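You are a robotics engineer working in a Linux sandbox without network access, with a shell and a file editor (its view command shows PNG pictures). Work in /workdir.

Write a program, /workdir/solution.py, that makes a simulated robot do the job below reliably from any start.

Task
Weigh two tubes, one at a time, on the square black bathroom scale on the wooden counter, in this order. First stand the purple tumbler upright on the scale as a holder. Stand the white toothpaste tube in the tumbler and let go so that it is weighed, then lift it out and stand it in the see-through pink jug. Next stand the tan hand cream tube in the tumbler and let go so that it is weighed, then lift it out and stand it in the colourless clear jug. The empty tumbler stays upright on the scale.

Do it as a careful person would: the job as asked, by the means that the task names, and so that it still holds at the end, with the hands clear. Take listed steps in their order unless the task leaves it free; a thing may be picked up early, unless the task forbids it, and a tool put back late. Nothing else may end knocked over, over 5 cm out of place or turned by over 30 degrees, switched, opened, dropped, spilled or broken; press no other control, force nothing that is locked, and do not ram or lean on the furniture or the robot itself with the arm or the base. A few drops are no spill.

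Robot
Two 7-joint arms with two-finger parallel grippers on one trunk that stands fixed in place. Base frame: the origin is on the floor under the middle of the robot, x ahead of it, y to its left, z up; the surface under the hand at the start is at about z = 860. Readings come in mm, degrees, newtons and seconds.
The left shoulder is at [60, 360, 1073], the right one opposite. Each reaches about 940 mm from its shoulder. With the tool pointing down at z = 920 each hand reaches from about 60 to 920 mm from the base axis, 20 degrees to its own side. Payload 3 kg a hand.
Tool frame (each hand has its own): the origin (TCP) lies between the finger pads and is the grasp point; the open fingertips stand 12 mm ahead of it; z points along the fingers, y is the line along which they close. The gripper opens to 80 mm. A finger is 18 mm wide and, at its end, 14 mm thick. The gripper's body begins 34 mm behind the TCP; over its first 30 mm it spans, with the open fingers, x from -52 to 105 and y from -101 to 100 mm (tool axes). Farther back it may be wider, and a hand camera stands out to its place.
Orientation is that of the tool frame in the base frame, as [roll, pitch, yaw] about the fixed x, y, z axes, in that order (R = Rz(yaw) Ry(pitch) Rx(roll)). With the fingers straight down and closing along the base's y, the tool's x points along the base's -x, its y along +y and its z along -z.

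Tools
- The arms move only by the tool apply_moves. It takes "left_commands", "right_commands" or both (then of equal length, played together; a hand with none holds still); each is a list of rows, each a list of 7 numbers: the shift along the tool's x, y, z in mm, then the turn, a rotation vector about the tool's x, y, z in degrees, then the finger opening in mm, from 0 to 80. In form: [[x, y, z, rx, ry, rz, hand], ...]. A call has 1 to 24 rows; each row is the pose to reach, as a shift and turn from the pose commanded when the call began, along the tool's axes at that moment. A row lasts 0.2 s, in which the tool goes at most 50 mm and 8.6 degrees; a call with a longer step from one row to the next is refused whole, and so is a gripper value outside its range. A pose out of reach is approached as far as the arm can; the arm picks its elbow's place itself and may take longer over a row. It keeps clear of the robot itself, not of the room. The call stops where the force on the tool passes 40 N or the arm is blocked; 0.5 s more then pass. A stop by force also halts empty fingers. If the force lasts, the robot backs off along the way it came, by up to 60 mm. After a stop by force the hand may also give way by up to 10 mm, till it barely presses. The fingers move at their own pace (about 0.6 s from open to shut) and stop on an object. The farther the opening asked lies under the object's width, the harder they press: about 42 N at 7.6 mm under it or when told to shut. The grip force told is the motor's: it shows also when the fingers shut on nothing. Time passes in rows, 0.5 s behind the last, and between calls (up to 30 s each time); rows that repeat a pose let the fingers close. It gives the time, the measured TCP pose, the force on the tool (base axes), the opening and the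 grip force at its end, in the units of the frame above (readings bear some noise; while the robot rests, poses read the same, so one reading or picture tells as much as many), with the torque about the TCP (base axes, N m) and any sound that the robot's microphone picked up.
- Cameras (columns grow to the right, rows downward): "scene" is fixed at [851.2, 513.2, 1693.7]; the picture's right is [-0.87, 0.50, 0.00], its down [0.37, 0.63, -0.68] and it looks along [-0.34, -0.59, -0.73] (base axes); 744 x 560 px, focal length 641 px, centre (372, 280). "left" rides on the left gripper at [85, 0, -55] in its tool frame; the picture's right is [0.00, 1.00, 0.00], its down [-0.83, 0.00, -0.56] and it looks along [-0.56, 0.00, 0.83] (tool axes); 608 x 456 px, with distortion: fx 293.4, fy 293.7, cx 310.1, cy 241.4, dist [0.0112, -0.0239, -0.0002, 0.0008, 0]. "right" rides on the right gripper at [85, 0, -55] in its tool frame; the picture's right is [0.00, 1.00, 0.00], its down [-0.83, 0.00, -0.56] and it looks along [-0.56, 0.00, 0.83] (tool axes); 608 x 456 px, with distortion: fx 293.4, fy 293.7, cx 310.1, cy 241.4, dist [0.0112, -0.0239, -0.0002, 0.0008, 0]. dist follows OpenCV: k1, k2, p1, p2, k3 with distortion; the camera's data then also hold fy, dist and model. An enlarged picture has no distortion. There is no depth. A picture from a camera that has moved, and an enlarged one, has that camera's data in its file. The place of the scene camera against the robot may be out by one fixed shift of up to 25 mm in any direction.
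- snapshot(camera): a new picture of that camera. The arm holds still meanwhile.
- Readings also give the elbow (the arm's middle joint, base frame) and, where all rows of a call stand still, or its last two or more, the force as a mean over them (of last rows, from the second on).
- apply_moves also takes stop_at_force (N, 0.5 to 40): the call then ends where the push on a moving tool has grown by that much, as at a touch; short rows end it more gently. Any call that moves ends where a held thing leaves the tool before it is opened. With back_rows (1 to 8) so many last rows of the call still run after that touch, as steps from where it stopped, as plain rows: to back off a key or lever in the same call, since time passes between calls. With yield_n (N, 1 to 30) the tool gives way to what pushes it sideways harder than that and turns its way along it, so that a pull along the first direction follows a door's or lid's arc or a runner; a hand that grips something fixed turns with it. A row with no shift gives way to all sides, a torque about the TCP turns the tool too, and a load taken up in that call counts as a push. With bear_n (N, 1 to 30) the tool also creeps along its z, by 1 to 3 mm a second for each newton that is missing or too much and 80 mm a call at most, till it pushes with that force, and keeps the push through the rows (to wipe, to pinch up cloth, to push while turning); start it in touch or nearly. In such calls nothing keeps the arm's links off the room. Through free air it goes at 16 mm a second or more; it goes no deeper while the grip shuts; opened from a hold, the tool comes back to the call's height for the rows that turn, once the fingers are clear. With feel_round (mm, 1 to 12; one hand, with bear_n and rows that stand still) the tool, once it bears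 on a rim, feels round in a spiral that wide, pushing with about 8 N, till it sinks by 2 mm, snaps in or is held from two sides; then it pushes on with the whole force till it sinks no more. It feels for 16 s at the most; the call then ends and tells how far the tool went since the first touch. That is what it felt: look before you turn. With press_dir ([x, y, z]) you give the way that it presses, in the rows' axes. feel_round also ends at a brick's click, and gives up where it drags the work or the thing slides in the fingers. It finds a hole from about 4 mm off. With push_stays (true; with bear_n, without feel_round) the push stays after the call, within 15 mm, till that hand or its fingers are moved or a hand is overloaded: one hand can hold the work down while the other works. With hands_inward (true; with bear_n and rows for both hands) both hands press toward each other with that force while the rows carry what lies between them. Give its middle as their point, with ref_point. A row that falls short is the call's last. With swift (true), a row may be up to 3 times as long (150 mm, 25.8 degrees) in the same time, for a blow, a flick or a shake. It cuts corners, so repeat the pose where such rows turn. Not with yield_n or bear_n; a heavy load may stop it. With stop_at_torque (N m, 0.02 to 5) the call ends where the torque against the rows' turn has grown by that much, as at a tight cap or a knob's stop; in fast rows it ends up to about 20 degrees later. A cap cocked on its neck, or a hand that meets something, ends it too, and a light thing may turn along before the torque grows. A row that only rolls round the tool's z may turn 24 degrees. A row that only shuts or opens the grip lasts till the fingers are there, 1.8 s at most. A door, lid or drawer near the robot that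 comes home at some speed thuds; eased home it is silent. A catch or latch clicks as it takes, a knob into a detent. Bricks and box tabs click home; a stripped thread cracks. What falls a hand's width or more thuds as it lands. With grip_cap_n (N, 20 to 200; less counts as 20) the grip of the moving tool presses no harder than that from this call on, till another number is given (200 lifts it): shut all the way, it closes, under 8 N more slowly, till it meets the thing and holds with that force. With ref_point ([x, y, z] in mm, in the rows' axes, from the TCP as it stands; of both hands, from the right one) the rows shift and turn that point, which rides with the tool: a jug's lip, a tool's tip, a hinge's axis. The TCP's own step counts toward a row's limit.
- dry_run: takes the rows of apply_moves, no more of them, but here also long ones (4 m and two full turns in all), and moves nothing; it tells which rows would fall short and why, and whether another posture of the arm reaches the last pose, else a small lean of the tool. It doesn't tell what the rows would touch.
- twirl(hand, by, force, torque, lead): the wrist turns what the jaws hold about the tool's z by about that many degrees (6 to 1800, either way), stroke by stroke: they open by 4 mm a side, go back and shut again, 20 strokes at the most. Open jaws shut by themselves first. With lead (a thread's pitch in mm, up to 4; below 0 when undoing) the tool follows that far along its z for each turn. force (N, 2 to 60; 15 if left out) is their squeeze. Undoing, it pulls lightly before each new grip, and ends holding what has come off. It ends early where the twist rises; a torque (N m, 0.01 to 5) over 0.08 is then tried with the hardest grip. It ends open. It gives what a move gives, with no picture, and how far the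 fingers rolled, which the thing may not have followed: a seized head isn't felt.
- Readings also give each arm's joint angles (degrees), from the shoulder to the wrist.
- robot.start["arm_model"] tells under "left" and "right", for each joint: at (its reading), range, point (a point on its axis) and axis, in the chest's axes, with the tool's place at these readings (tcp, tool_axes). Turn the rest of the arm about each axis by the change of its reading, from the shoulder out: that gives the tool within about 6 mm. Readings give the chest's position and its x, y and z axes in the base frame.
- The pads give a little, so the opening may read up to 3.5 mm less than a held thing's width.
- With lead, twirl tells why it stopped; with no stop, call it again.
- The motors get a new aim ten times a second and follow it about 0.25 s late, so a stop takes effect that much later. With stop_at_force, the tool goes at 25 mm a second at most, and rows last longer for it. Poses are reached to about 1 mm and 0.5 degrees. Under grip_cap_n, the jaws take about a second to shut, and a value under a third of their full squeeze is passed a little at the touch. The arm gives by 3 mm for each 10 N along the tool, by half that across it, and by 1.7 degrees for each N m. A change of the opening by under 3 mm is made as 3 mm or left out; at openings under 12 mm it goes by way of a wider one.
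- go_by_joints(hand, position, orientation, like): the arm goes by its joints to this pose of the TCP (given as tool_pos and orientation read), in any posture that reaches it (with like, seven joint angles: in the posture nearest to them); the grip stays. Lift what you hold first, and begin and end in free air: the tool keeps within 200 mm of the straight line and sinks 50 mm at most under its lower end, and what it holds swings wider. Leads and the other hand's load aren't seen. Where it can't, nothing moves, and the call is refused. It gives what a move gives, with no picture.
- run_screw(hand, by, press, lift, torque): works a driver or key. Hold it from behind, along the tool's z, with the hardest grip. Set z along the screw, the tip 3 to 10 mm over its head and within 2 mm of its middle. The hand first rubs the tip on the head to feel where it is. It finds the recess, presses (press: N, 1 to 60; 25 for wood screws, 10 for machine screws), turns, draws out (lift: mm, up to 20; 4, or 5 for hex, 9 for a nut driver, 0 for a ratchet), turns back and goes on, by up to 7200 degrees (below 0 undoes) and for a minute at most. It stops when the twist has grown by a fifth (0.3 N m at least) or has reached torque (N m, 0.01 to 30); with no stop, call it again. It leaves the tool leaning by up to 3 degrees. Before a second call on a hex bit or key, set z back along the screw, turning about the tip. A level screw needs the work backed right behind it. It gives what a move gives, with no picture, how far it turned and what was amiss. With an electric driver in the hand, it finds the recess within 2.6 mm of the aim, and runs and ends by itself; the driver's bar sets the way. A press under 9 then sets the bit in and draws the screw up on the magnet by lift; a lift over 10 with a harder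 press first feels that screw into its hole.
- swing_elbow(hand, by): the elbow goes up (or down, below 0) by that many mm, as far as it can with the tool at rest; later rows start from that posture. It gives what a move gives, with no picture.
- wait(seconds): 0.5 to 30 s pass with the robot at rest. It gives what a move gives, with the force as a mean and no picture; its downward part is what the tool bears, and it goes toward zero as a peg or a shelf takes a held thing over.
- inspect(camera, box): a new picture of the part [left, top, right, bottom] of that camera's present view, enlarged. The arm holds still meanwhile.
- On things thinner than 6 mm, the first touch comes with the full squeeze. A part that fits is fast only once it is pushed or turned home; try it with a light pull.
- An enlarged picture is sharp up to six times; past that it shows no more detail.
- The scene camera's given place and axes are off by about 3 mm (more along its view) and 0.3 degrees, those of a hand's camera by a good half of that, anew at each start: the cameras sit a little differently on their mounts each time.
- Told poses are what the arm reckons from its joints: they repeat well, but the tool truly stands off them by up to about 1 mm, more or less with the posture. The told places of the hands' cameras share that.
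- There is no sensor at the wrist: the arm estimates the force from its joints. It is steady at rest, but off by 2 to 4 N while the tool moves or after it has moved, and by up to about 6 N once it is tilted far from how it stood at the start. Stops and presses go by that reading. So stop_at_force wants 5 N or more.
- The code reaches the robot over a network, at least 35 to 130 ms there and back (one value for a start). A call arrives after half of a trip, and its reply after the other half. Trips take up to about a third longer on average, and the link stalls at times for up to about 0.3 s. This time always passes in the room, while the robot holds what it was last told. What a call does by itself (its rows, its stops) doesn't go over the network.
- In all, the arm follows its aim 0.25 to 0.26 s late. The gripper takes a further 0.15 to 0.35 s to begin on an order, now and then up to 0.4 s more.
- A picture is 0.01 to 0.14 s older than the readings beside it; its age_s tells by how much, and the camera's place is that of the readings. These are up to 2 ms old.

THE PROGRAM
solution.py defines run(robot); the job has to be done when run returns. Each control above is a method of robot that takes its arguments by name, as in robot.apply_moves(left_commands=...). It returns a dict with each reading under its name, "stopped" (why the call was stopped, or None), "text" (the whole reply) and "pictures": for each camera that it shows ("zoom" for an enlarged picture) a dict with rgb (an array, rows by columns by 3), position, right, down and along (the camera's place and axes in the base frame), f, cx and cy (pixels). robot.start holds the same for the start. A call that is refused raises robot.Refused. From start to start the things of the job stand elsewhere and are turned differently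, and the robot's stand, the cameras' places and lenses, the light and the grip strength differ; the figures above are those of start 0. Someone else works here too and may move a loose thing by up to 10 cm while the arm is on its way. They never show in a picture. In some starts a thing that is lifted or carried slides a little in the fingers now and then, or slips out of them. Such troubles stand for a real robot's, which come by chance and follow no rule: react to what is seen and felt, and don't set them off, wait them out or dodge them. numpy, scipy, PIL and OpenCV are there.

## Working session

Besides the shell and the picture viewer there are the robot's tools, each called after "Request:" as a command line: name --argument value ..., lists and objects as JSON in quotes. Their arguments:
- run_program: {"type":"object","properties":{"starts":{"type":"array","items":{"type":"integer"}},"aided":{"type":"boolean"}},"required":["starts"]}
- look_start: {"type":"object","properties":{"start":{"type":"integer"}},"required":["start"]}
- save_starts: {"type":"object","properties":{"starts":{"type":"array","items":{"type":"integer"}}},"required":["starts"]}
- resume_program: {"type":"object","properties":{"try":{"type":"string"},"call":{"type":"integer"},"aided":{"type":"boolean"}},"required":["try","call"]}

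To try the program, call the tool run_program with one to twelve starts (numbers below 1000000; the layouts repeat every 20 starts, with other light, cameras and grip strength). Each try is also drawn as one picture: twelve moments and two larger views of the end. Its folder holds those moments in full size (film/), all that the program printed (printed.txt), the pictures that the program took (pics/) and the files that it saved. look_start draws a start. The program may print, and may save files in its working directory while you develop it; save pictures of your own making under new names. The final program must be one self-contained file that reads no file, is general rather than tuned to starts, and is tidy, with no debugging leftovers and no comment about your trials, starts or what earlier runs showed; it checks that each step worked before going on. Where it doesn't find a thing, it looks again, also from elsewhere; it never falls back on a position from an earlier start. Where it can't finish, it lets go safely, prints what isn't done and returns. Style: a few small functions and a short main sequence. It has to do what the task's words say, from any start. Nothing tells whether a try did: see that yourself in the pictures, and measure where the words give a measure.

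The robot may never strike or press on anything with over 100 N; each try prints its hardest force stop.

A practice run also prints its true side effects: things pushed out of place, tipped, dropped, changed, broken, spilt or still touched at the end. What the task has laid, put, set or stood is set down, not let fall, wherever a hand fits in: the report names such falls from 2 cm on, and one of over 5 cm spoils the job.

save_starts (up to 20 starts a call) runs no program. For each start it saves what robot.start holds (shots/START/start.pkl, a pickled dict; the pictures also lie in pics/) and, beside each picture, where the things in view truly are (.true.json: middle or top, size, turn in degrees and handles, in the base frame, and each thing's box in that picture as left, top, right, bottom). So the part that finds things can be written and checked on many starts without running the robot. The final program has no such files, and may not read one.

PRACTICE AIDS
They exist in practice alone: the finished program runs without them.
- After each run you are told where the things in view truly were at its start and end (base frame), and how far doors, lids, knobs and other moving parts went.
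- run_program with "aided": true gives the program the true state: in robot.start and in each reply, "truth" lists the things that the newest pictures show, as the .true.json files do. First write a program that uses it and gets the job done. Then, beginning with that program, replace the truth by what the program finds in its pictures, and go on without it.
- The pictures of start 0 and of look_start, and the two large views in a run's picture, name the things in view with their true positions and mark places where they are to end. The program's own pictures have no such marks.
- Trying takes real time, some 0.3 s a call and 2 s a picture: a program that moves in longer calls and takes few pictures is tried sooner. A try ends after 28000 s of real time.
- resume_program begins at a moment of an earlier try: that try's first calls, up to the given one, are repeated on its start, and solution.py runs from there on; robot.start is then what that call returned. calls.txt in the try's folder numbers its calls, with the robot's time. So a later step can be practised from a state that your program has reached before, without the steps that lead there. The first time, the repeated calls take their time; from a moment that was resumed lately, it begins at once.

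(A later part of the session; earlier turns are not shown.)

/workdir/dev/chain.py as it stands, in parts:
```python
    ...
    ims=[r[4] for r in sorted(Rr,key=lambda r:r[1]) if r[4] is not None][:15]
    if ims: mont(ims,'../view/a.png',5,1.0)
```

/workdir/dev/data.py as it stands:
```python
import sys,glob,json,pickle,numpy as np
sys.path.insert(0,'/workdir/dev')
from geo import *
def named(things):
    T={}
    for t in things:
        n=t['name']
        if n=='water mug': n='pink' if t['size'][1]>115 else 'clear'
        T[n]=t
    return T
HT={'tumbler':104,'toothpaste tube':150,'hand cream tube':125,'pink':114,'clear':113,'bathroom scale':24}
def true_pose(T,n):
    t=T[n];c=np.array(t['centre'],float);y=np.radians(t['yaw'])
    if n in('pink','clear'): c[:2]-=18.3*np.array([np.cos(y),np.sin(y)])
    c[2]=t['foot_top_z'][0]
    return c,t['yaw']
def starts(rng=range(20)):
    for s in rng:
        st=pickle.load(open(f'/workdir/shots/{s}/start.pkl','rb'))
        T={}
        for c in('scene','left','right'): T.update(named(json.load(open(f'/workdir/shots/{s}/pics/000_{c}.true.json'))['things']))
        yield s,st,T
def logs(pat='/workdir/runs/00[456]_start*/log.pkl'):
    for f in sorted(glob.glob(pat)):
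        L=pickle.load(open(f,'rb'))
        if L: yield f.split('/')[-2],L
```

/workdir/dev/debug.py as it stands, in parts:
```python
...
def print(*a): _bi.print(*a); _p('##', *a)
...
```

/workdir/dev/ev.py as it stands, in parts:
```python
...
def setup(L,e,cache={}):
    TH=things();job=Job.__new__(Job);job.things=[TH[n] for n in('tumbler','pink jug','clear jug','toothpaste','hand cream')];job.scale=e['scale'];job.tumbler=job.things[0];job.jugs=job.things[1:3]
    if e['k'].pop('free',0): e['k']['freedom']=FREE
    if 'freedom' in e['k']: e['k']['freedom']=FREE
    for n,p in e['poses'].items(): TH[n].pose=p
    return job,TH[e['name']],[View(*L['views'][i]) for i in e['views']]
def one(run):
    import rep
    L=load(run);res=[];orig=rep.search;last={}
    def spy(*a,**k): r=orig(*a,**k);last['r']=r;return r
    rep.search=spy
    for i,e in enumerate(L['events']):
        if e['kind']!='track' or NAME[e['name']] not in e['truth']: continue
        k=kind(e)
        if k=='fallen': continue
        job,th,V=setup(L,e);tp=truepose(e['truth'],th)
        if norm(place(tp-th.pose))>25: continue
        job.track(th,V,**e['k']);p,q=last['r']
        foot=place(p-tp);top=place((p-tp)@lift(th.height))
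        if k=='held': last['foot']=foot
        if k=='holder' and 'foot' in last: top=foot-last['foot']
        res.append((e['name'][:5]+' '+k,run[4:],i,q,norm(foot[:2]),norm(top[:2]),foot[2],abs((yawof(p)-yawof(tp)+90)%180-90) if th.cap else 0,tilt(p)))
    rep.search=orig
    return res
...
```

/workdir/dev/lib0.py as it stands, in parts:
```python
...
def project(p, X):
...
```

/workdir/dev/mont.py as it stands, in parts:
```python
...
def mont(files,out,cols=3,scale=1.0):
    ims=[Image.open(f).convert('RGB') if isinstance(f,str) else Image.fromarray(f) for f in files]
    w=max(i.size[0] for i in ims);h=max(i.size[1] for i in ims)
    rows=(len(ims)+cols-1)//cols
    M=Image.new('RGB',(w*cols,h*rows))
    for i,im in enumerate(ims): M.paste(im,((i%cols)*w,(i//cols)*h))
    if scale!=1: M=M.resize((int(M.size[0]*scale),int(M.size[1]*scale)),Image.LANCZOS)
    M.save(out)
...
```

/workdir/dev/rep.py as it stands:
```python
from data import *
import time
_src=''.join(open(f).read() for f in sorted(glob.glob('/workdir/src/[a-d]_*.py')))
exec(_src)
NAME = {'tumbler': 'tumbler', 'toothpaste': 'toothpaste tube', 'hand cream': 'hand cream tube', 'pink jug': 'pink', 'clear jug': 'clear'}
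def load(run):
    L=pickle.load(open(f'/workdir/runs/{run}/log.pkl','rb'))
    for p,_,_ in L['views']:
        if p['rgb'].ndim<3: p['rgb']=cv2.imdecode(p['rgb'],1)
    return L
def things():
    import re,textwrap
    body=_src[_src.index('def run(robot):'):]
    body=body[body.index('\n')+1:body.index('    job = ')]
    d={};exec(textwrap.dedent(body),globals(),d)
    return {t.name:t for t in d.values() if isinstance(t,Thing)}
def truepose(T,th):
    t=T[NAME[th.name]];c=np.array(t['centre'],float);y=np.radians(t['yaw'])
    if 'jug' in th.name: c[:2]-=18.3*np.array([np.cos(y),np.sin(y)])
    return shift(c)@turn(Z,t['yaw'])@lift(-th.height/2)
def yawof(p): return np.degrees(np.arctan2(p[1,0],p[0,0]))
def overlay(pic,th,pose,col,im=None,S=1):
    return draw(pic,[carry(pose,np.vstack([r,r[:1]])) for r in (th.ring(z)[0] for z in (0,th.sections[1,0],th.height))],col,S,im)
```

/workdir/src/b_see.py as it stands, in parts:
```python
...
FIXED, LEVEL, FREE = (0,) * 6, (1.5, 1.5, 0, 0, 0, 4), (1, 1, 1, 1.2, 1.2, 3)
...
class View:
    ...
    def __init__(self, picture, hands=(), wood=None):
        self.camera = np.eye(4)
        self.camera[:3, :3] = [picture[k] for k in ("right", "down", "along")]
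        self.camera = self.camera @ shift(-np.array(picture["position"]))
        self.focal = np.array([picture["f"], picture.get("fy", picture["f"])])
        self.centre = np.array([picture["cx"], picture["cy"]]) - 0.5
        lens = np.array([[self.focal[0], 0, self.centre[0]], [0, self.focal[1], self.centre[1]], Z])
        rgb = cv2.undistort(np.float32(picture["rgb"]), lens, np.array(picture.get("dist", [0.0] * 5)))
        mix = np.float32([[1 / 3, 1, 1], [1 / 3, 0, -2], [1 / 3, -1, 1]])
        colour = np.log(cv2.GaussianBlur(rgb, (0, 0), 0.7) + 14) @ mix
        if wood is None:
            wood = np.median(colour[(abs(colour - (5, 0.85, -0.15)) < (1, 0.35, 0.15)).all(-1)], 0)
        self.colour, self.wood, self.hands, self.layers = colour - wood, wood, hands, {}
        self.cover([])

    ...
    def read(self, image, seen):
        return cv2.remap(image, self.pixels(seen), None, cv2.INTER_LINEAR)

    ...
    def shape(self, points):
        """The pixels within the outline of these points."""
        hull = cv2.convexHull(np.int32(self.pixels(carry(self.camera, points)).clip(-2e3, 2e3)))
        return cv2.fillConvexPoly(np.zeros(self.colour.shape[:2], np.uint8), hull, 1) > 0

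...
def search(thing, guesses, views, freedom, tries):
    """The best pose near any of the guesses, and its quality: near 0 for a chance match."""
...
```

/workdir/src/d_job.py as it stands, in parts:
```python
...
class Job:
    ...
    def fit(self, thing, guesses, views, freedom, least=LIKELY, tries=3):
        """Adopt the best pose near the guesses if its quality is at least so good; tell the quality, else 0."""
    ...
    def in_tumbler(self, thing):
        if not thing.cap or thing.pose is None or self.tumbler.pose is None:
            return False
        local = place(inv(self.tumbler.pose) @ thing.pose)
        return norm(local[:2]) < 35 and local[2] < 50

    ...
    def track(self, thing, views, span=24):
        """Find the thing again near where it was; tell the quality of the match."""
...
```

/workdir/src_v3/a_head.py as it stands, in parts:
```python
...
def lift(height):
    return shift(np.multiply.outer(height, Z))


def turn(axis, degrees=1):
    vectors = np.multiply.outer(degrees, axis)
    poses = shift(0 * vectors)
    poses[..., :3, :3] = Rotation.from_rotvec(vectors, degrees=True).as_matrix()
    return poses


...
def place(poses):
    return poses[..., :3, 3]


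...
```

View /workdir/runs/018_start228/film.png

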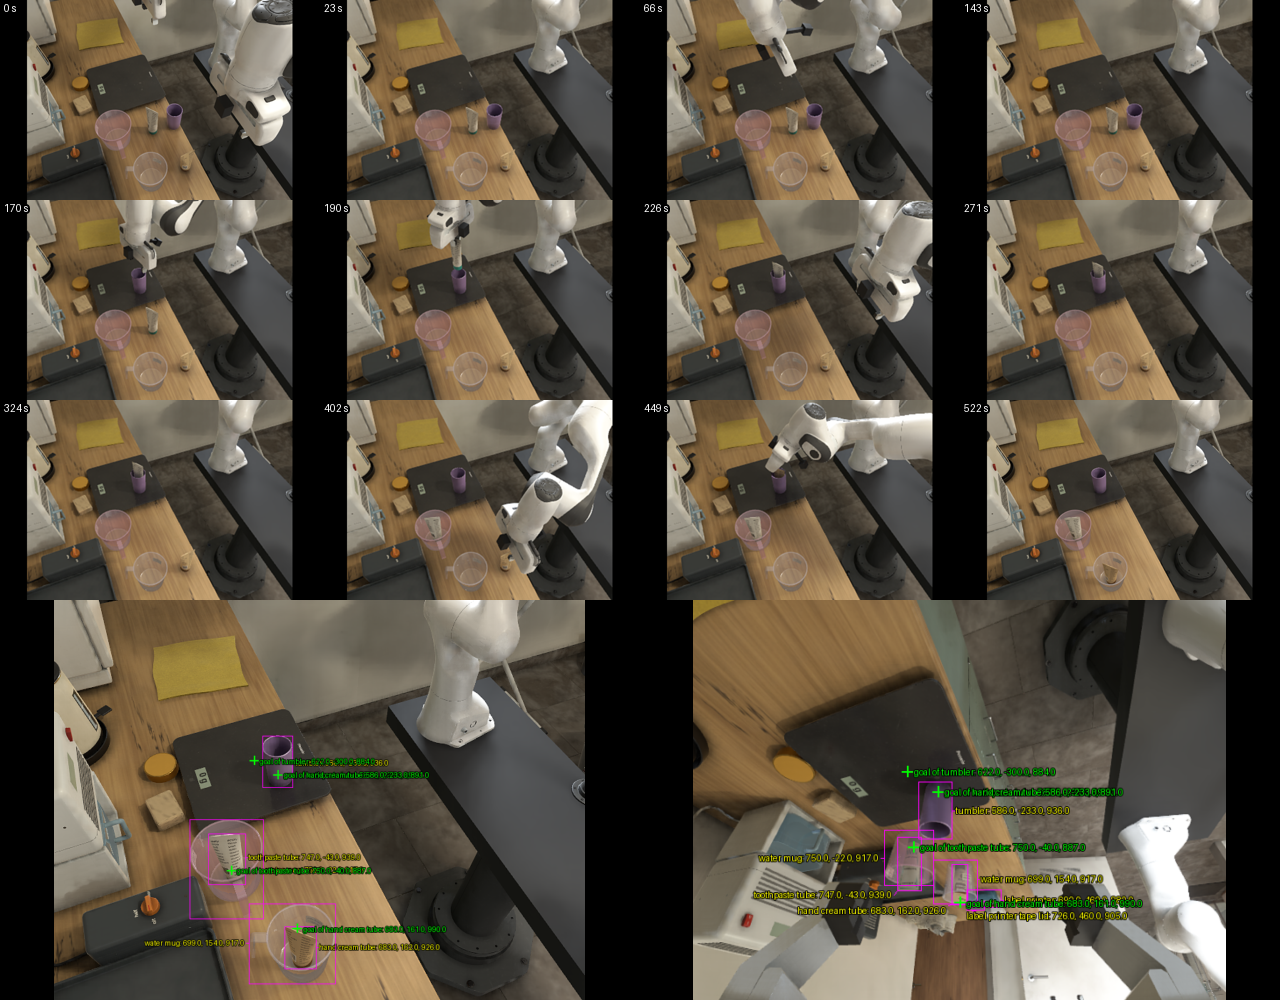

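```bash
cd /workdir/dev; python - <<'EOF'
from rep import *
L=load('018_start228')
print([(i,e['kind'],e['name'][:5],e['views'][0]) for i,e in enumerate(L['events']) if e['name']=='toothpaste'])
EOF
for r in 220 223 224 231; do grep -A9 "left the tool" ../runs/018_start$r/out.txt | egrep "left the tool|see (tooth|hand)" | cut -c1-140 | head -4; echo; done; sed -n 1,22p ../runs/018_start228/out.txt | cut -c1-130
```

```text
[(3, 'find', 'tooth', 2), (11, 'track', 'tooth', 22), (12, 'track', 'tooth', 24), (13, 'follow', 'tooth', 26), (15, 'track', 'tooth', 28), (17, 'track', 'tooth', 30), (22, 'find', 'tooth', 32), (24, 'track', 'tooth', 36), (29, 'find', 'tooth', 38), (31, 'track', 'tooth', 42), (33, 'track', 'tooth', 44), (38, 'find', 'tooth', 46), (40, 'track', 'tooth', 50), (42, 'track', 'tooth', 52), (44, 'follow', 'tooth', 54), (46, 'track', 'tooth', 56), (63, 'find', 'tooth', 74)]
 263.1    stop stopped in row 10 (right hand): the held thing left the tool; the comm [534.2, 47.6, 1009.5]
 287.9    see hand cream n37188 v50+4  q0.40 err -4.4 1.7 -0.5 yaw -3 tilt 0.0/0 true [531  79 923] 8s
 287.9    see toothpaste n36912 v50+4  q0.50 err -1.8 3.1 0.0 yaw -4 tilt 0.0/0 true [702 -88 939] 8s
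 315.8    see hand cream n486 v54+2  q0.37 err -2.7 2.0 -0.5 yaw -1 tilt 0.0/0 true [531  79 923] 0s

 153.4    stop stopped in row 4 (left hand): the held thing left the tool; the comman [541.3, 235.0, 1009.6]
 177.5    see hand cream n37152 v34+4  q0.41 err -0.5 1.0 0.5 yaw 0 tilt 0.0/0 true [529 261 922] 10s
 177.5    see toothpaste n36858 v34+4  q0.45 err 3.7 -0.4 0.0 yaw 3 tilt 0.0/0 true [749  11 939] 14s
 204.1    see hand cream n486 v38+2  q0.36 err 1.6 0.4 0.5 yaw 9 tilt 0.0/0 true [529 261 922] 0s

 150.1    stop stopped in row 4 (right hand): the held thing left the tool; the comma [595.3, 105.2, 1009.2]
 174.1    see hand cream n37152 v34+4  q0.43 err 1.4 -0.0 0.5 yaw 1 tilt 0.0/0 true [573 126 922] 9s
 174.1    see toothpaste n36858 v34+4  q0.43 err 2.0 0.3 0.0 yaw -1 tilt 0.0/0 true [802 -42 939] 14s
 202.0    see hand cream n486 v38+2  q0.37 err 1.2 -1.1 0.5 yaw 3 tilt 0.0/0 true [573 126 922] 1s

  91.4    stop stopped in row 4 (right hand): the held thing left the tool; the comma [504.1, 120.6, 1026.7]
 115.4    see toothpaste n36882 v18+4  q0.47 err -1.1 0.4 0.0 yaw 1 tilt 0.0/0 true [498 158 935] 10s
 115.4    see hand cream n36882 v18+4  q0.41 err 0.1 -1.2 0.5 yaw -1 tilt 0.0/0 true [488 298 922] 10s
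 143.7    see toothpaste n486 v22+2  q0.52 err -2.8 -2.6 0.0 yaw 3 tilt 0.0/0 true [498 158 935] 1s

  22.8    see tumbler n6496 v2+4  q0.56 err 0.3 0.9 0.0 tilt 0.0/0 true [516 -20 912] 5s
  22.8    see pink jug n6496 v2+4  q0.40 err 3.3 2.5 0.0 tilt 0.0/0 true [750 -40 917] 6s
  22.8    see clear jug n6496 v2+4  q0.39 err 2.9 1.1 -0.5 tilt 0.0/0 true [682 161 917] 11s
  22.8    see toothpaste n37152 v2+4  q0.47 err 0.4 1.6 0.0 yaw 2 tilt 0.0/0 true [606 -23 935] 45s
  22.8    see hand cream n36876 v2+4  q0.30 err 2.8 2.7 0.5 yaw -3 tilt 0.0/0 true [552 165 922] 33s
  22.8    see hand cream n36 v2+4 fix q-0.43 err -35.7 -184.1 4.5 yaw 31 tilt 0.0/0 true [552 165 922] 0s
  22.8    see hand cream n1728 v2+4 free q0.14 err 112.0 1.5 -11.0 yaw 33 tilt 42.0/0 true [552 165 922] 5s
  22.8    see hand cream n145152 v2+4 free q0.25 err 152.5 -247.9 -37.3 yaw -19 tilt 99.9/0 true [552 165 922] 34s
  70.3    see hand cream n36876 v2+8  q0.28 err 0.9 1.6 0.5 yaw 3 tilt 0.0/0 true [552 165 922] 18s
  70.3    see hand cream n36 v2+8 fix q-0.33 err -35.7 -184.1 4.5 yaw -59 tilt 0.0/0 true [552 165 922] 0s
  70.3    see hand cream n1728 v2+8 free q0.13 err 104.6 -0.8 -18.2 yaw 41 tilt 40.7/0 true [552 165 922] 5s
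  70.3    see hand cream n145152 v2+8 free q0.17 err 72.6 -238.4 -39.5 yaw 10 tilt 98.9/0 true [552 165 922] 65s
 112.9    see hand cream n36876 v2+12  q0.29 err 0.8 2.3 0.5 yaw 3 tilt 0.0/0 true [552 165 922] 29s
 112.9    see hand cream n36 v2+12 fix q-0.38 err -35.7 -184.1 4.5 yaw -59 tilt 0.0/0 true [552 165 922] 0s
 112.9    see hand cream n1728 v2+12 free q0.09 err 104.4 2.3 -20.0 yaw 61 tilt 42.4/0 true [552 165 922] 10s
 112.9    see hand cream n145152 v2+12 free q0.19 err 71.9 -236.4 -44.9 yaw 13 tilt 99.6/0 true [552 165 922] 91s
 112.9 plan tumbler -> scale ('right', array([516., -19., 953.]), array([15., -8.,  0.]))
 148.4    see tumbler n81 v14+2  q0.61 err 0.7 2.3 0.0 tilt 0.0/0 true [516 -20 912] 2s
 150.1    see tumbler n81 v16+2  q0.62 err -0.2 2.1 0.0 tilt 0.0/0 true [516 -20 912] 1s
 154.8 picked tumbler gap 60.8 err -1.1 0.9 0.1 tilt 0.3/0 true [516 -19 912]
 154.8 aim tumbler -> scale [ 585. -230.  977.] [15. -8.  0.] gap 60.8
 159.7    see tumbler n1 v18+2 free q0.60 err -1.7 1.3 1.0 tilt 1.0/0 true [ 587 -230  967] 1s
```

```bash
cd /workdir/dev; python - <<'EOF'
s=open('ev.py').read()
s=s.replace("""    if e['k'].pop('free',0): e['k']['freedom']=FREE
    if 'freedom' in e['k']: e['k']['freedom']=FREE
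""","""    e['k'].pop('free',0);e['k'].pop('freedom',0)
    if e['kind']=='follow': e['kind']='track';e['k']['span']=0
""")
s=s.replace("job.track(th,V,**e['k']);p,q=last['r']","job.fit(th,th.pose[None],V,FREE) if k=='held' else job.track(th,V,**e['k']);p,q=last['r']")
s=s.replace("if e['kind']!='track' or","if e['kind']=='find' or")
open('ev.py','w').write(s)
EOF
python see.py 4 018_start228:17 018_start228:24 018_start228:33 018_start228:42
```

```text
018_start228:17 toothpaste [0.47, 0.14] [ 585.4 -230.5  888. ] -55 before (array([ 585.4, -230.5,  888. ]), -55) [[[0.38, 0.37], [0.38, 0.37]], [[-0.05, 0.98], [-0.05, 0.98]]]
018_start228:24 toothpaste [0.47, 0.18] [ 586. -232.  888.] 125 before (array([ 586., -232.,  888.]), 125) [[[0.38, 0.37], [0.38, 0.37]], [[-0.03, 0.86], [-0.03, 0.86]]]
018_start228:33 toothpaste [0.48, 0.16] [ 586.6 -231.8  888. ] 125 before (array([ 586.6, -231.8,  888. ]), 125) [[[0.39, 0.37], [0.39, 0.37]], [[-0.04, 0.86], [-0.04, 0.86]]]
018_start228:42 toothpaste [0.52, 0.95] [ 586.7 -231.7  888. ] 125 before (array([ 586.7, -231.7,  888. ]), 125) [[[0.39, 0.37], [0.39, 0.37]], [[0.35, 0.39], [0.35, 0.39]]]
```

View /workdir/view/a.png

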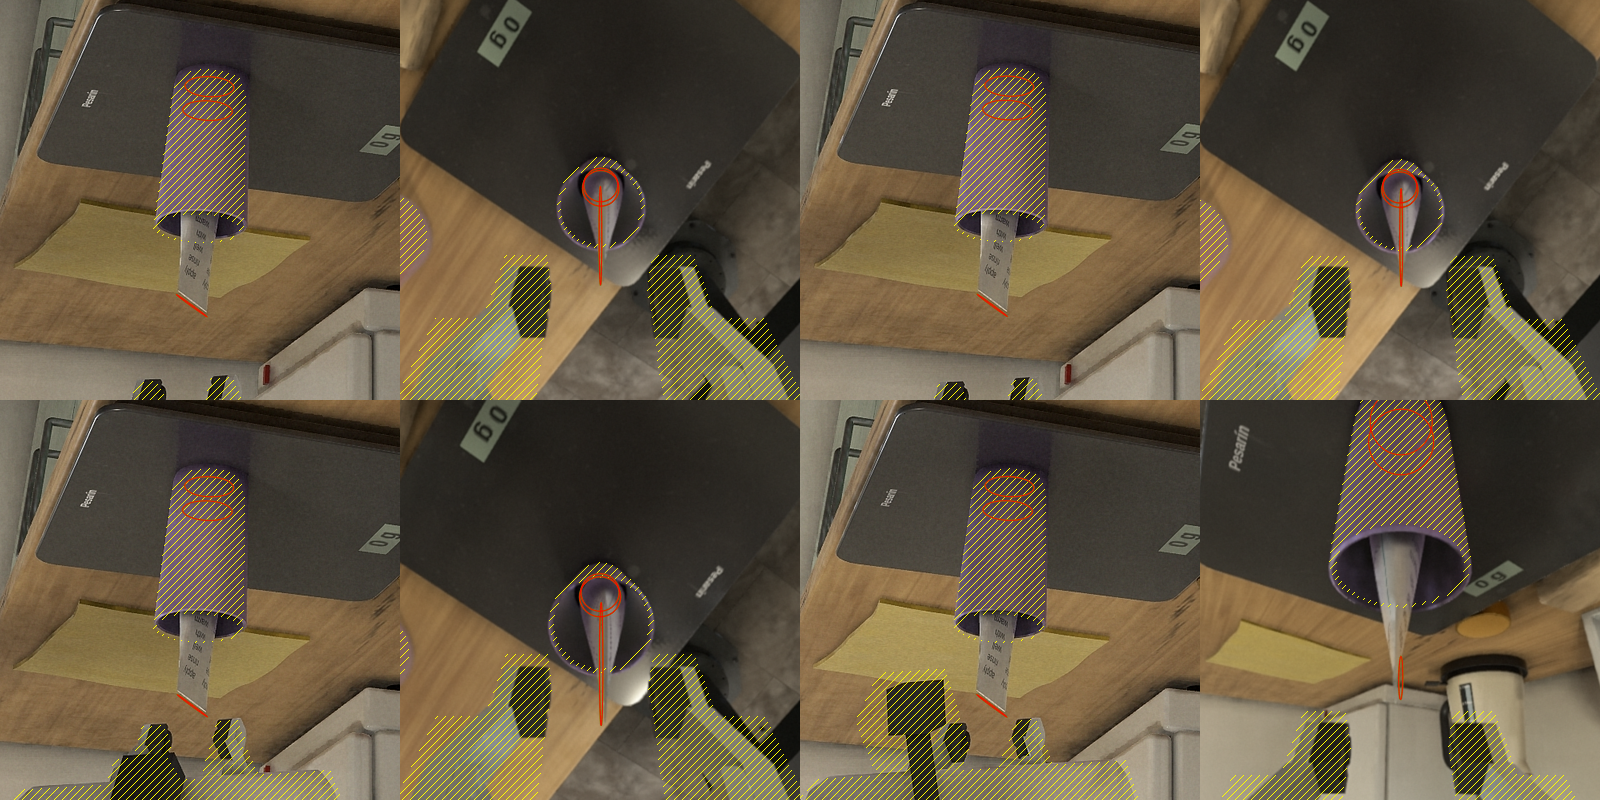

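```bash
cd /workdir/dev; python - <<'EOF'
from rep import *
ims=[]
for run in ['018_start231','018_start228','018_start221']:
    L=load(run);sc=L['events'][-1]['scale'];n=0
    tgt=place(sc)+[118,0,0]
    for i,(p,_,_) in enumerate(L['views']):
        c=project(p,tgt[None])[0];d=norm(tgt-p['position']);s=p['f']/d
        h,w=p['rgb'].shape[:2];r=int(45*s)
        if r<c[0]<w-r and r<c[1]<h-r and s>0.75 and np.dot(tgt-p['position'],p['along'])>0 and n<10:
            im=cv2.resize(p['rgb'][int(c[1])-r:int(c[1])+r,int(c[0])-r:int(c[0])+r],(150,150));cv2.putText(im,f'{run[-3:]} v{i}',(2,12),0,0.45,(255,255,0));ims.append(im);n+=1
mont(ims,'../view/a.png',10,1.0)
EOF
cat ../runs/018_start231/calls.txt | head -5; grep -rn "display\|reads\| g\b" ../runs/018_start231/printed.txt | head; python -c "
import json;print([t for t in json.load(open('/workdir/shots/11/pics/000_scene.true.json'))['things'] if 'scale' in t['name']])"
```

```text
1 3.6 s apply_moves
2 4.6 s apply_moves
3 8.1 s apply_moves
4 9.0 s apply_moves
5 12.2 s apply_moves
[{'name': 'bathroom scale pan', 'top': [572.0, -250.0, 884.0], 'size': [276.0, 220.0], 'yaw': 90.0}, {'name': 'bathroom scale', 'centre': [590.0, -250.0, 872.0], 'size': [300.0, 300.0, 24.0], 'yaw': 90.0, 'tilt': 0, 'foot_top_z': [860.0, 884.0], 'box': [244, 318, 462, 530]}]
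```

View /workdir/view/a.png

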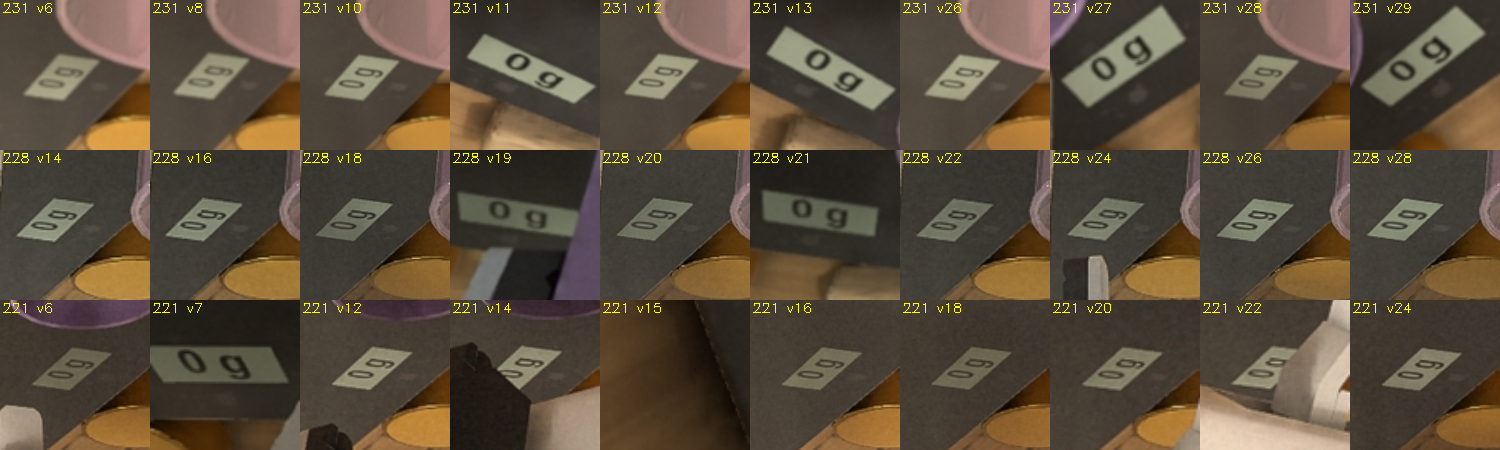

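```bash
cd /workdir; awk '$2>152 && $2<166' runs/018_start225/calls.txt; cp solution.py /tmp/sol_keep.py; cat > solution.py <<'EOF'
import cv2
def show(r):
    for t in r.get('truth') or []:
        if 'cream' in t['name']: print(round(r['time'],1), t['centre'], t['tilt'], t['yaw'], r.get('right_tool_pos'), r.get('right_opening'))
def run(robot):
    show(robot.start)
    for i in range(3):
        r=robot.snapshot(camera='scene'); show(r)
        cv2.imwrite(f'my{i}.png', r['pictures']['scene']['rgb'][...,::-1])
        robot.wait(seconds=0.5)
EOF
```

```text
89 153.4 s apply_moves
90 156.2 s apply_moves
91 156.3 s dry_run
92 157.7 s apply_moves
93 158.8 s apply_moves
94 160.2 s apply_moves
95 161.5 s apply_moves
96 165.8 s apply_moves
```

Request:
resume_program --try "018_start225" --call 92 --aided true

```text
start 225: the program crashed; ended at 158 s after 1 calls; force stops 0; side effects: hand cream tube on the floor; picture: runs/019_start225/film.png
truly, at the start (base frame, mm): tumbler middle [595.0, -91.0, 912.0], turned 50.0 degrees; bathroom scale pan top [672.0, -350.0, 884.0], turned 90.0 degrees; toothpaste tube middle [628.0, 112.0, 935.0], turned -14.0 degrees; water mug middle [800.0, -72.0, 917.0], turned 90.0 degrees; hand cream tube middle [607.0, 215.0, 922.0], turned -153.0 degrees; water mug middle [765.0, 129.0, 917.0], turned -52.0 degrees; bathroom scale middle [690.0, -350.0, 872.0], turned 90.0 degrees; dehumidifier switch middle [992.0, -315.0, 1128.0], turned to -0.0 degrees (shut 0.0, open 24.0); label printer print button middle [700.0, 388.0, 901.0], slid to -0.0 (shut 0.0, open 2.0)
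truly, at the end (base frame, mm): tumbler middle [618.0, -262.0, 936.0], turned 50.0 degrees; bathroom scale pan top [672.0, -350.0, 884.0], turned 90.0 degrees; toothpaste tube middle [803.0, -92.0, 939.0], turned 11.0 degrees; water mug middle [800.0, -72.0, 917.0], turned 90.0 degrees; hand cream tube middle [424.0, 132.0, 568.0], turned -79.0 degrees; water mug middle [765.0, 129.0, 917.0], turned -52.0 degrees; label printer print button middle [700.0, 388.0, 901.0], slid to -0.0 (shut 0.0, open 2.0); label printer switch middle [699.0, 435.0, 903.0], turned to 0.0 degrees (shut 0.0, open 24.0); label printer middle [740.0, 410.0, 880.0], turned -90.0 degrees; label printer tape lid middle [776.0, 410.0, 905.0], turned to -0.0 degrees (shut 0.0, open 100.0); shoe dryer timer middle [950.0, -40.0, 958.0], turned to 0.0 degrees (shut 0.0, open 180.0); labels drawer middle [797.0, 20.0, 650.0], slid to 0.0 (shut 0.0, open 465.0)
truly, parts that move: dehumidifier switch turns from 0 (shut) to 24 (open) degrees: -0 at the start, -0 to -0 on the way, -0 at the end; label printer print button slides from 0 (shut) to 2 (open) mm: -0 at the start, -0 to -0 on the way, -0 at the end; label printer switch turns from 0 (shut) to 24 (open) degrees: 0 at the start, 0 to 0 on the way, 0 at the end; shoe dryer timer turns from 0 (shut) to 180 (open) degrees: 0 at the start, 0 to 0 on the way, 0 at the end; labels drawer slides from 0 (shut) to 465 (open) mm: 0 at the start, 0 to 0 on the way, 0 at the end; label printer tape lid turns from 0 (shut) to 100 (open) degrees: -0 at the start, -0 to -0 on the way, -0 at the end; carbon monoxide alarm test button slides from 0 (shut) to 2 (open) mm: -0 at the start, -0 to -0 on the way, -0 at the end
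157.7 [518.0, 149.0, 860.0] 141 71.0 [614.9, 179.5, 1009.3] 0.0
Traceback (most recent call last):
  File "solution.py", line 8, in run
    r=robot.snapshot(camera='scene'); show(r)
                                      ~~~~^^^
  File "solution.py", line 4, in show
    if 'cream' in t['name']: print(round(r['time'],1), t['centre'], t['tilt'], t['yaw'], r.get('right_tool_pos'), r.get('right_opening'))
                                         ~^^^^^^^^
KeyError: 'time'
```

```bash
cd /workdir; cp /tmp/sol_keep.py solution.py; cat > dev/slips.py <<'EOF'
import glob,re,sys
for f in sorted(sum([glob.glob(f'/workdir/runs/{p}/out.txt') for p in sys.argv[1:]],[])):
    L=open(f).read().split('\n')
    for i,l in enumerate(L):
        m=re.search(r'the (\w+ ?\w*) slipped',l)
        if not m or any('DROP' in x for x in L[i-3:i]): continue
        n=m.group(1);j=max(k for k in range(i) if 'picked' in L[k]);a=max([k for k in range(j,i) if ' aim ' in L[k]] or [j])
        tp=re.search(r'true (\[.*\])',L[j]);stop=re.search(r'row (\d+).*(\[.*\])',L[i-1]) if 'stop' in L[i-1] else None
        nxt=[x for x in L[i:] if f'see {n}' in x];t=nxt and re.search(r'/(\d+) true (\[.*\])',nxt[0])
        print(f.split('/')[-2].replace('start',''),n[:5],'->',re.search(r'-> (\w+)',L[a]).group(1)[:5] if a>j else '','dt',round(float(l.split()[0])-float(L[j].split()[0]),1),'from',tp and tp.group(1),'stop',stop and stop.groups(),'end',t and t.groups())
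EOF
python dev/slips.py '00[5-9]*' '01*' | tr -s ' ' | cut -c1-140
```

```text
008_5 tooth -> tumbl dt 1.6 from [628 112 935] stop ('4', '[627.8, 111.8, 1078.8]') end ('0', '[617 122 935]')
010_21 tooth -> tumbl dt 3.1 from [668 108 935] stop ('9', '[667.0, 24.3, 1104.2]') end ('0', '[669 33 935]')
010_23 hand -> clear dt 2.4 from [ 607 -212 951] stop ('5', '[606.9, -211.9, 1116.6]') end ('0', '[ 579 -214 950]')
010_29 hand -> tumbl dt 3.5 from [536 256 923] stop ('8', '[588.5, 140.9, 1000.9]') end ('0', '[573 169 922]')
010_30 tooth -> tumbl dt 5.5 from [597 17 935] stop None end ('0', '[ 580 -233 963]')
010_30 tooth -> pink dt 1.7 from [ 579 -231 963] stop ('4', '[579.2, -232.2, 1105.3]') end ('0', '[ 577 -230 963]')
014_43 hand -> uprig dt 2.7 from [ 575 -210 898] stop ('3', '[561.5, -228.0, 956.4]') end ('97', '[ 577 -219 897]')
014_44 tooth -> pink dt 2.4 from [620 0 935] stop ('6', '[646.8, -6.3, 1078.2]') end ('0', '[643 -4 935]')
014_44 hand -> clear dt 2.5 from [622 -2 923] stop ('7', '[653.0, 44.3, 1055.1]') end ('0', '[646 36 922]')
015_76 tumbl -> flat dt 3.1 from [631 -61 889] stop ('12', '[620.1, -123.2, 945.1]') end ('88', '[624 -74 889]')
015_76 hand -> clear dt 2.0 from [597 -82 923] stop ('4', '[597.5, -72.3, 1061.9]') end ('97', '[ 293 -213 13]')
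015_79 hand -> tumbl dt 3.7 from [519 177 923] stop ('10', '[528.3, 106.9, 1108.3]') end ('97', '[383 -73 13]')
016_102 tooth -> pink dt 1.8 from None stop ('4', '[579.3, -235.9, 1103.5]') end None
016_104 tooth -> tumbl dt 3.0 from None stop ('9', '[643.4, -29.3, 1046.5]') end None
016_104 hand -> tumbl dt 2.8 from None stop ('7', '[631.8, 37.6, 998.3]') end None
016_104 hand -> tumbl dt 2.3 from None stop ('6', '[633.1, -43.8, 997.9]') end None
016_105 tooth -> tumbl dt 6.7 from None stop ('9', '[624.8, -187.3, 1146.1]') end None
016_105 hand -> clear dt 2.5 from None stop ('5', '[612.0, -262.2, 1105.3]') end None
016_107 tumbl -> scale dt 2.2 from None stop ('6', '[565.3, -203.6, 993.0]') end None
017_216 tumbl -> scale dt 3.7 from [641 70 912] stop ('15', '[609.5, -169.5, 994.5]') end ('0', '[ 618 -113 912]')
017_216 tooth -> flat dt 1.4 from [ 616 -112 887] stop ('5', '[618.2, -99.1, 979.6]') end ('84', '[ 619 -109 886]')
018_220 hand -> tumbl dt 2.8 from [512 193 923] stop ('10', '[534.2, 47.6, 1009.5]') end ('0', '[531 79 923]')
018_220 hand -> tumbl dt 1.7 from [531 79 923] stop ('6', '[530.0, 15.3, 1009.3]') end ('0', '[533 48 923]')
018_223 hand -> tumbl dt 1.3 from [529 264 923] stop ('4', '[541.3, 235.0, 1009.6]') end ('0', '[529 261 922]')
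018_224 hand -> tumbl dt 1.5 from [574 135 923] stop ('4', '[595.3, 105.2, 1009.2]') end ('0', '[573 126 922]')
018_225 hand -> tumbl dt 1.5 from [607 215 923] stop ('4', '[614.8, 179.4, 1009.2]') end ('97', '[ 21 -314 13]')
018_231 tooth -> tumbl dt 1.4 from [499 153 935] stop ('4', '[504.1, 120.6, 1026.7]') end ('0', '[498 158 935]')
```

```bash
cd /workdir; grep -B3 -A7 "not where" runs/018_start220/out.txt | cut -c1-130; cd dev; cat > neg.py <<'EOF'
from ev import *
def one(run):
    L=load(run);res=[]
    for i,e in enumerate(L['events']):
        if e['kind']!='track' or e['held'] or e['poses']['tumbler'] is None or e['poses']['tumbler'][2,3]<880: continue
        job,th,V=setup(L,e)
        if job.in_tumbler(th): res.append(('in',th.name,run,i,round(float(job.fit(th,th.pose[None],V,FIXED,-9)),2)))
        elif th is job.tumbler and not any(map(job.in_tumbler,job.things)):
            for t in job.things[3:]:
                keep=t.pose;t.pose=th.pose@lift(4)@turn(Z,-50-yawof(th.pose));res.append(('empty',t.name,run,i,round(float(job.fit(t,t.pose[None],V,FIXED,-9)),2)));t.pose=keep
    return res
runs=[r.split('/')[-2] for pat in sys.argv[1:] for r in sorted(glob.glob('/workdir/runs/'+pat+'/log.pkl'))]
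R=sum(mp.Pool(2).map(one,runs,1),[])
for k in('in','empty'):
    for n in('toothpaste','hand cream'):
        a=sorted(r[4] for r in R if r[:2]==(k,n));print(k,n,len(a),a[:8],a[-4:])
EOF
python neg.py '018*' '016*'
```

```text
  23.5 plan tumbler -> scale ('right', array([ 480., -138.,  953.]), array([ 0., -0.,  0.]))
  53.3    see tumbler n81 v6+2  q0.52 err -3.2 1.9 0.0 tilt 0.0/0 true [ 481 -139  912] 0s
  55.0    see tumbler n81 v8+2  q0.12 err -14.4 1.8 0.0 tilt 0.0/0 true [ 546 -122  912] 0s
  55.0 ## Looking again: the tumbler is not where it was.
  78.5    see tumbler n6496 v10+4  q0.56 err -2.1 3.0 0.0 tilt 0.0/0 true [ 546 -122  912] 2s
  78.5    see pink jug n6496 v10+4  q0.44 err -0.6 2.3 0.0 tilt 0.0/0 true [700 -90 917] 3s
  78.5    see clear jug n6496 v10+4  q0.43 err -0.4 2.2 -0.5 tilt 0.0/0 true [696 183 917] 3s
  78.5    see toothpaste n36852 v10+4  q0.52 err -3.2 2.0 0.0 yaw 1 tilt 0.0/0 true [541  99 935] 8s
  78.5    see hand cream n36870 v10+4  q0.42 err -0.2 -0.3 0.5 yaw -2 tilt 0.0/0 true [512 193 922] 11s
  78.5 plan tumbler -> scale ('right', array([ 544., -119.,  953.]), array([-15.,   0.,   0.]))
 103.9    see tumbler n81 v14+2  q0.54 err -3.6 3.0 0.0 tilt 0.0/0 true [ 546 -122  912] 1s
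--
 195.3    dry right hand would fall short: row 7, 8 (row 7: joint 7 at its end (1 is at the shoulder); short by 28.0 mm and 39.0 d
 195.3 plan hand cream -> tumbler ('right', array([512., 193., 979.]), array([162.,  24.,   0.]))
 200.3    see hand cream n486 v40+2  q0.24 err -0.1 -0.9 0.5 yaw -38 tilt 0.0/0 true [512 193 922] 2s
 200.3 ## Looking again: the hand cream is not where it was.
 227.0    see tumbler n6496 v42+4  q0.45 err -2.2 1.9 0.0 tilt 0.0/0 true [ 537 -279  936] 4s
 227.0    see pink jug n6496 v42+4  q0.43 err -0.9 1.2 0.0 tilt 0.0/0 true [700 -90 917] 3s
 227.0    see clear jug n6496 v42+4  q0.41 err -0.2 1.7 -0.5 tilt 0.0/0 true [696 183 917] 4s
 227.0    see hand cream n37170 v42+4  q0.42 err 0.1 -0.7 0.5 yaw -2 tilt 0.0/0 true [512 193 922] 21s
 227.0    see toothpaste n36864 v42+4  q0.48 err -1.9 2.5 0.0 yaw -4 tilt 0.0/0 true [702 -88 939] 31s
 227.0 plan hand cream -> tumbler ('right', array([512., 192., 979.]), array([-18., -32.,  -0.]))
 254.2    see hand cream n486 v46+2  q0.38 err -0.9 0.6 0.5 yaw 4 tilt 0.0/0 true [512 193 922] 1s
in toothpaste 69 [0.13, 0.15, 0.16, 0.16, 0.18, 0.18, 0.19, 0.2] [1.1, 1.1, 1.1, 1.11]
in hand cream 62 [0.31, 0.36, 0.36, 0.45, 0.47, 0.53, 0.54, 0.55] [1.47, 1.48, 1.54, 1.58]
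empty toothpaste 23 [-0.54, -0.53, -0.53, -0.5, -0.5, -0.49, -0.48, -0.47] [-0.37, -0.36, -0.32, -0.25]
empty hand cream 23 [-0.57, -0.55, -0.55, -0.54, -0.53, -0.53, -0.51, -0.51] [-0.4, -0.32, 0.02, 0.08]
```

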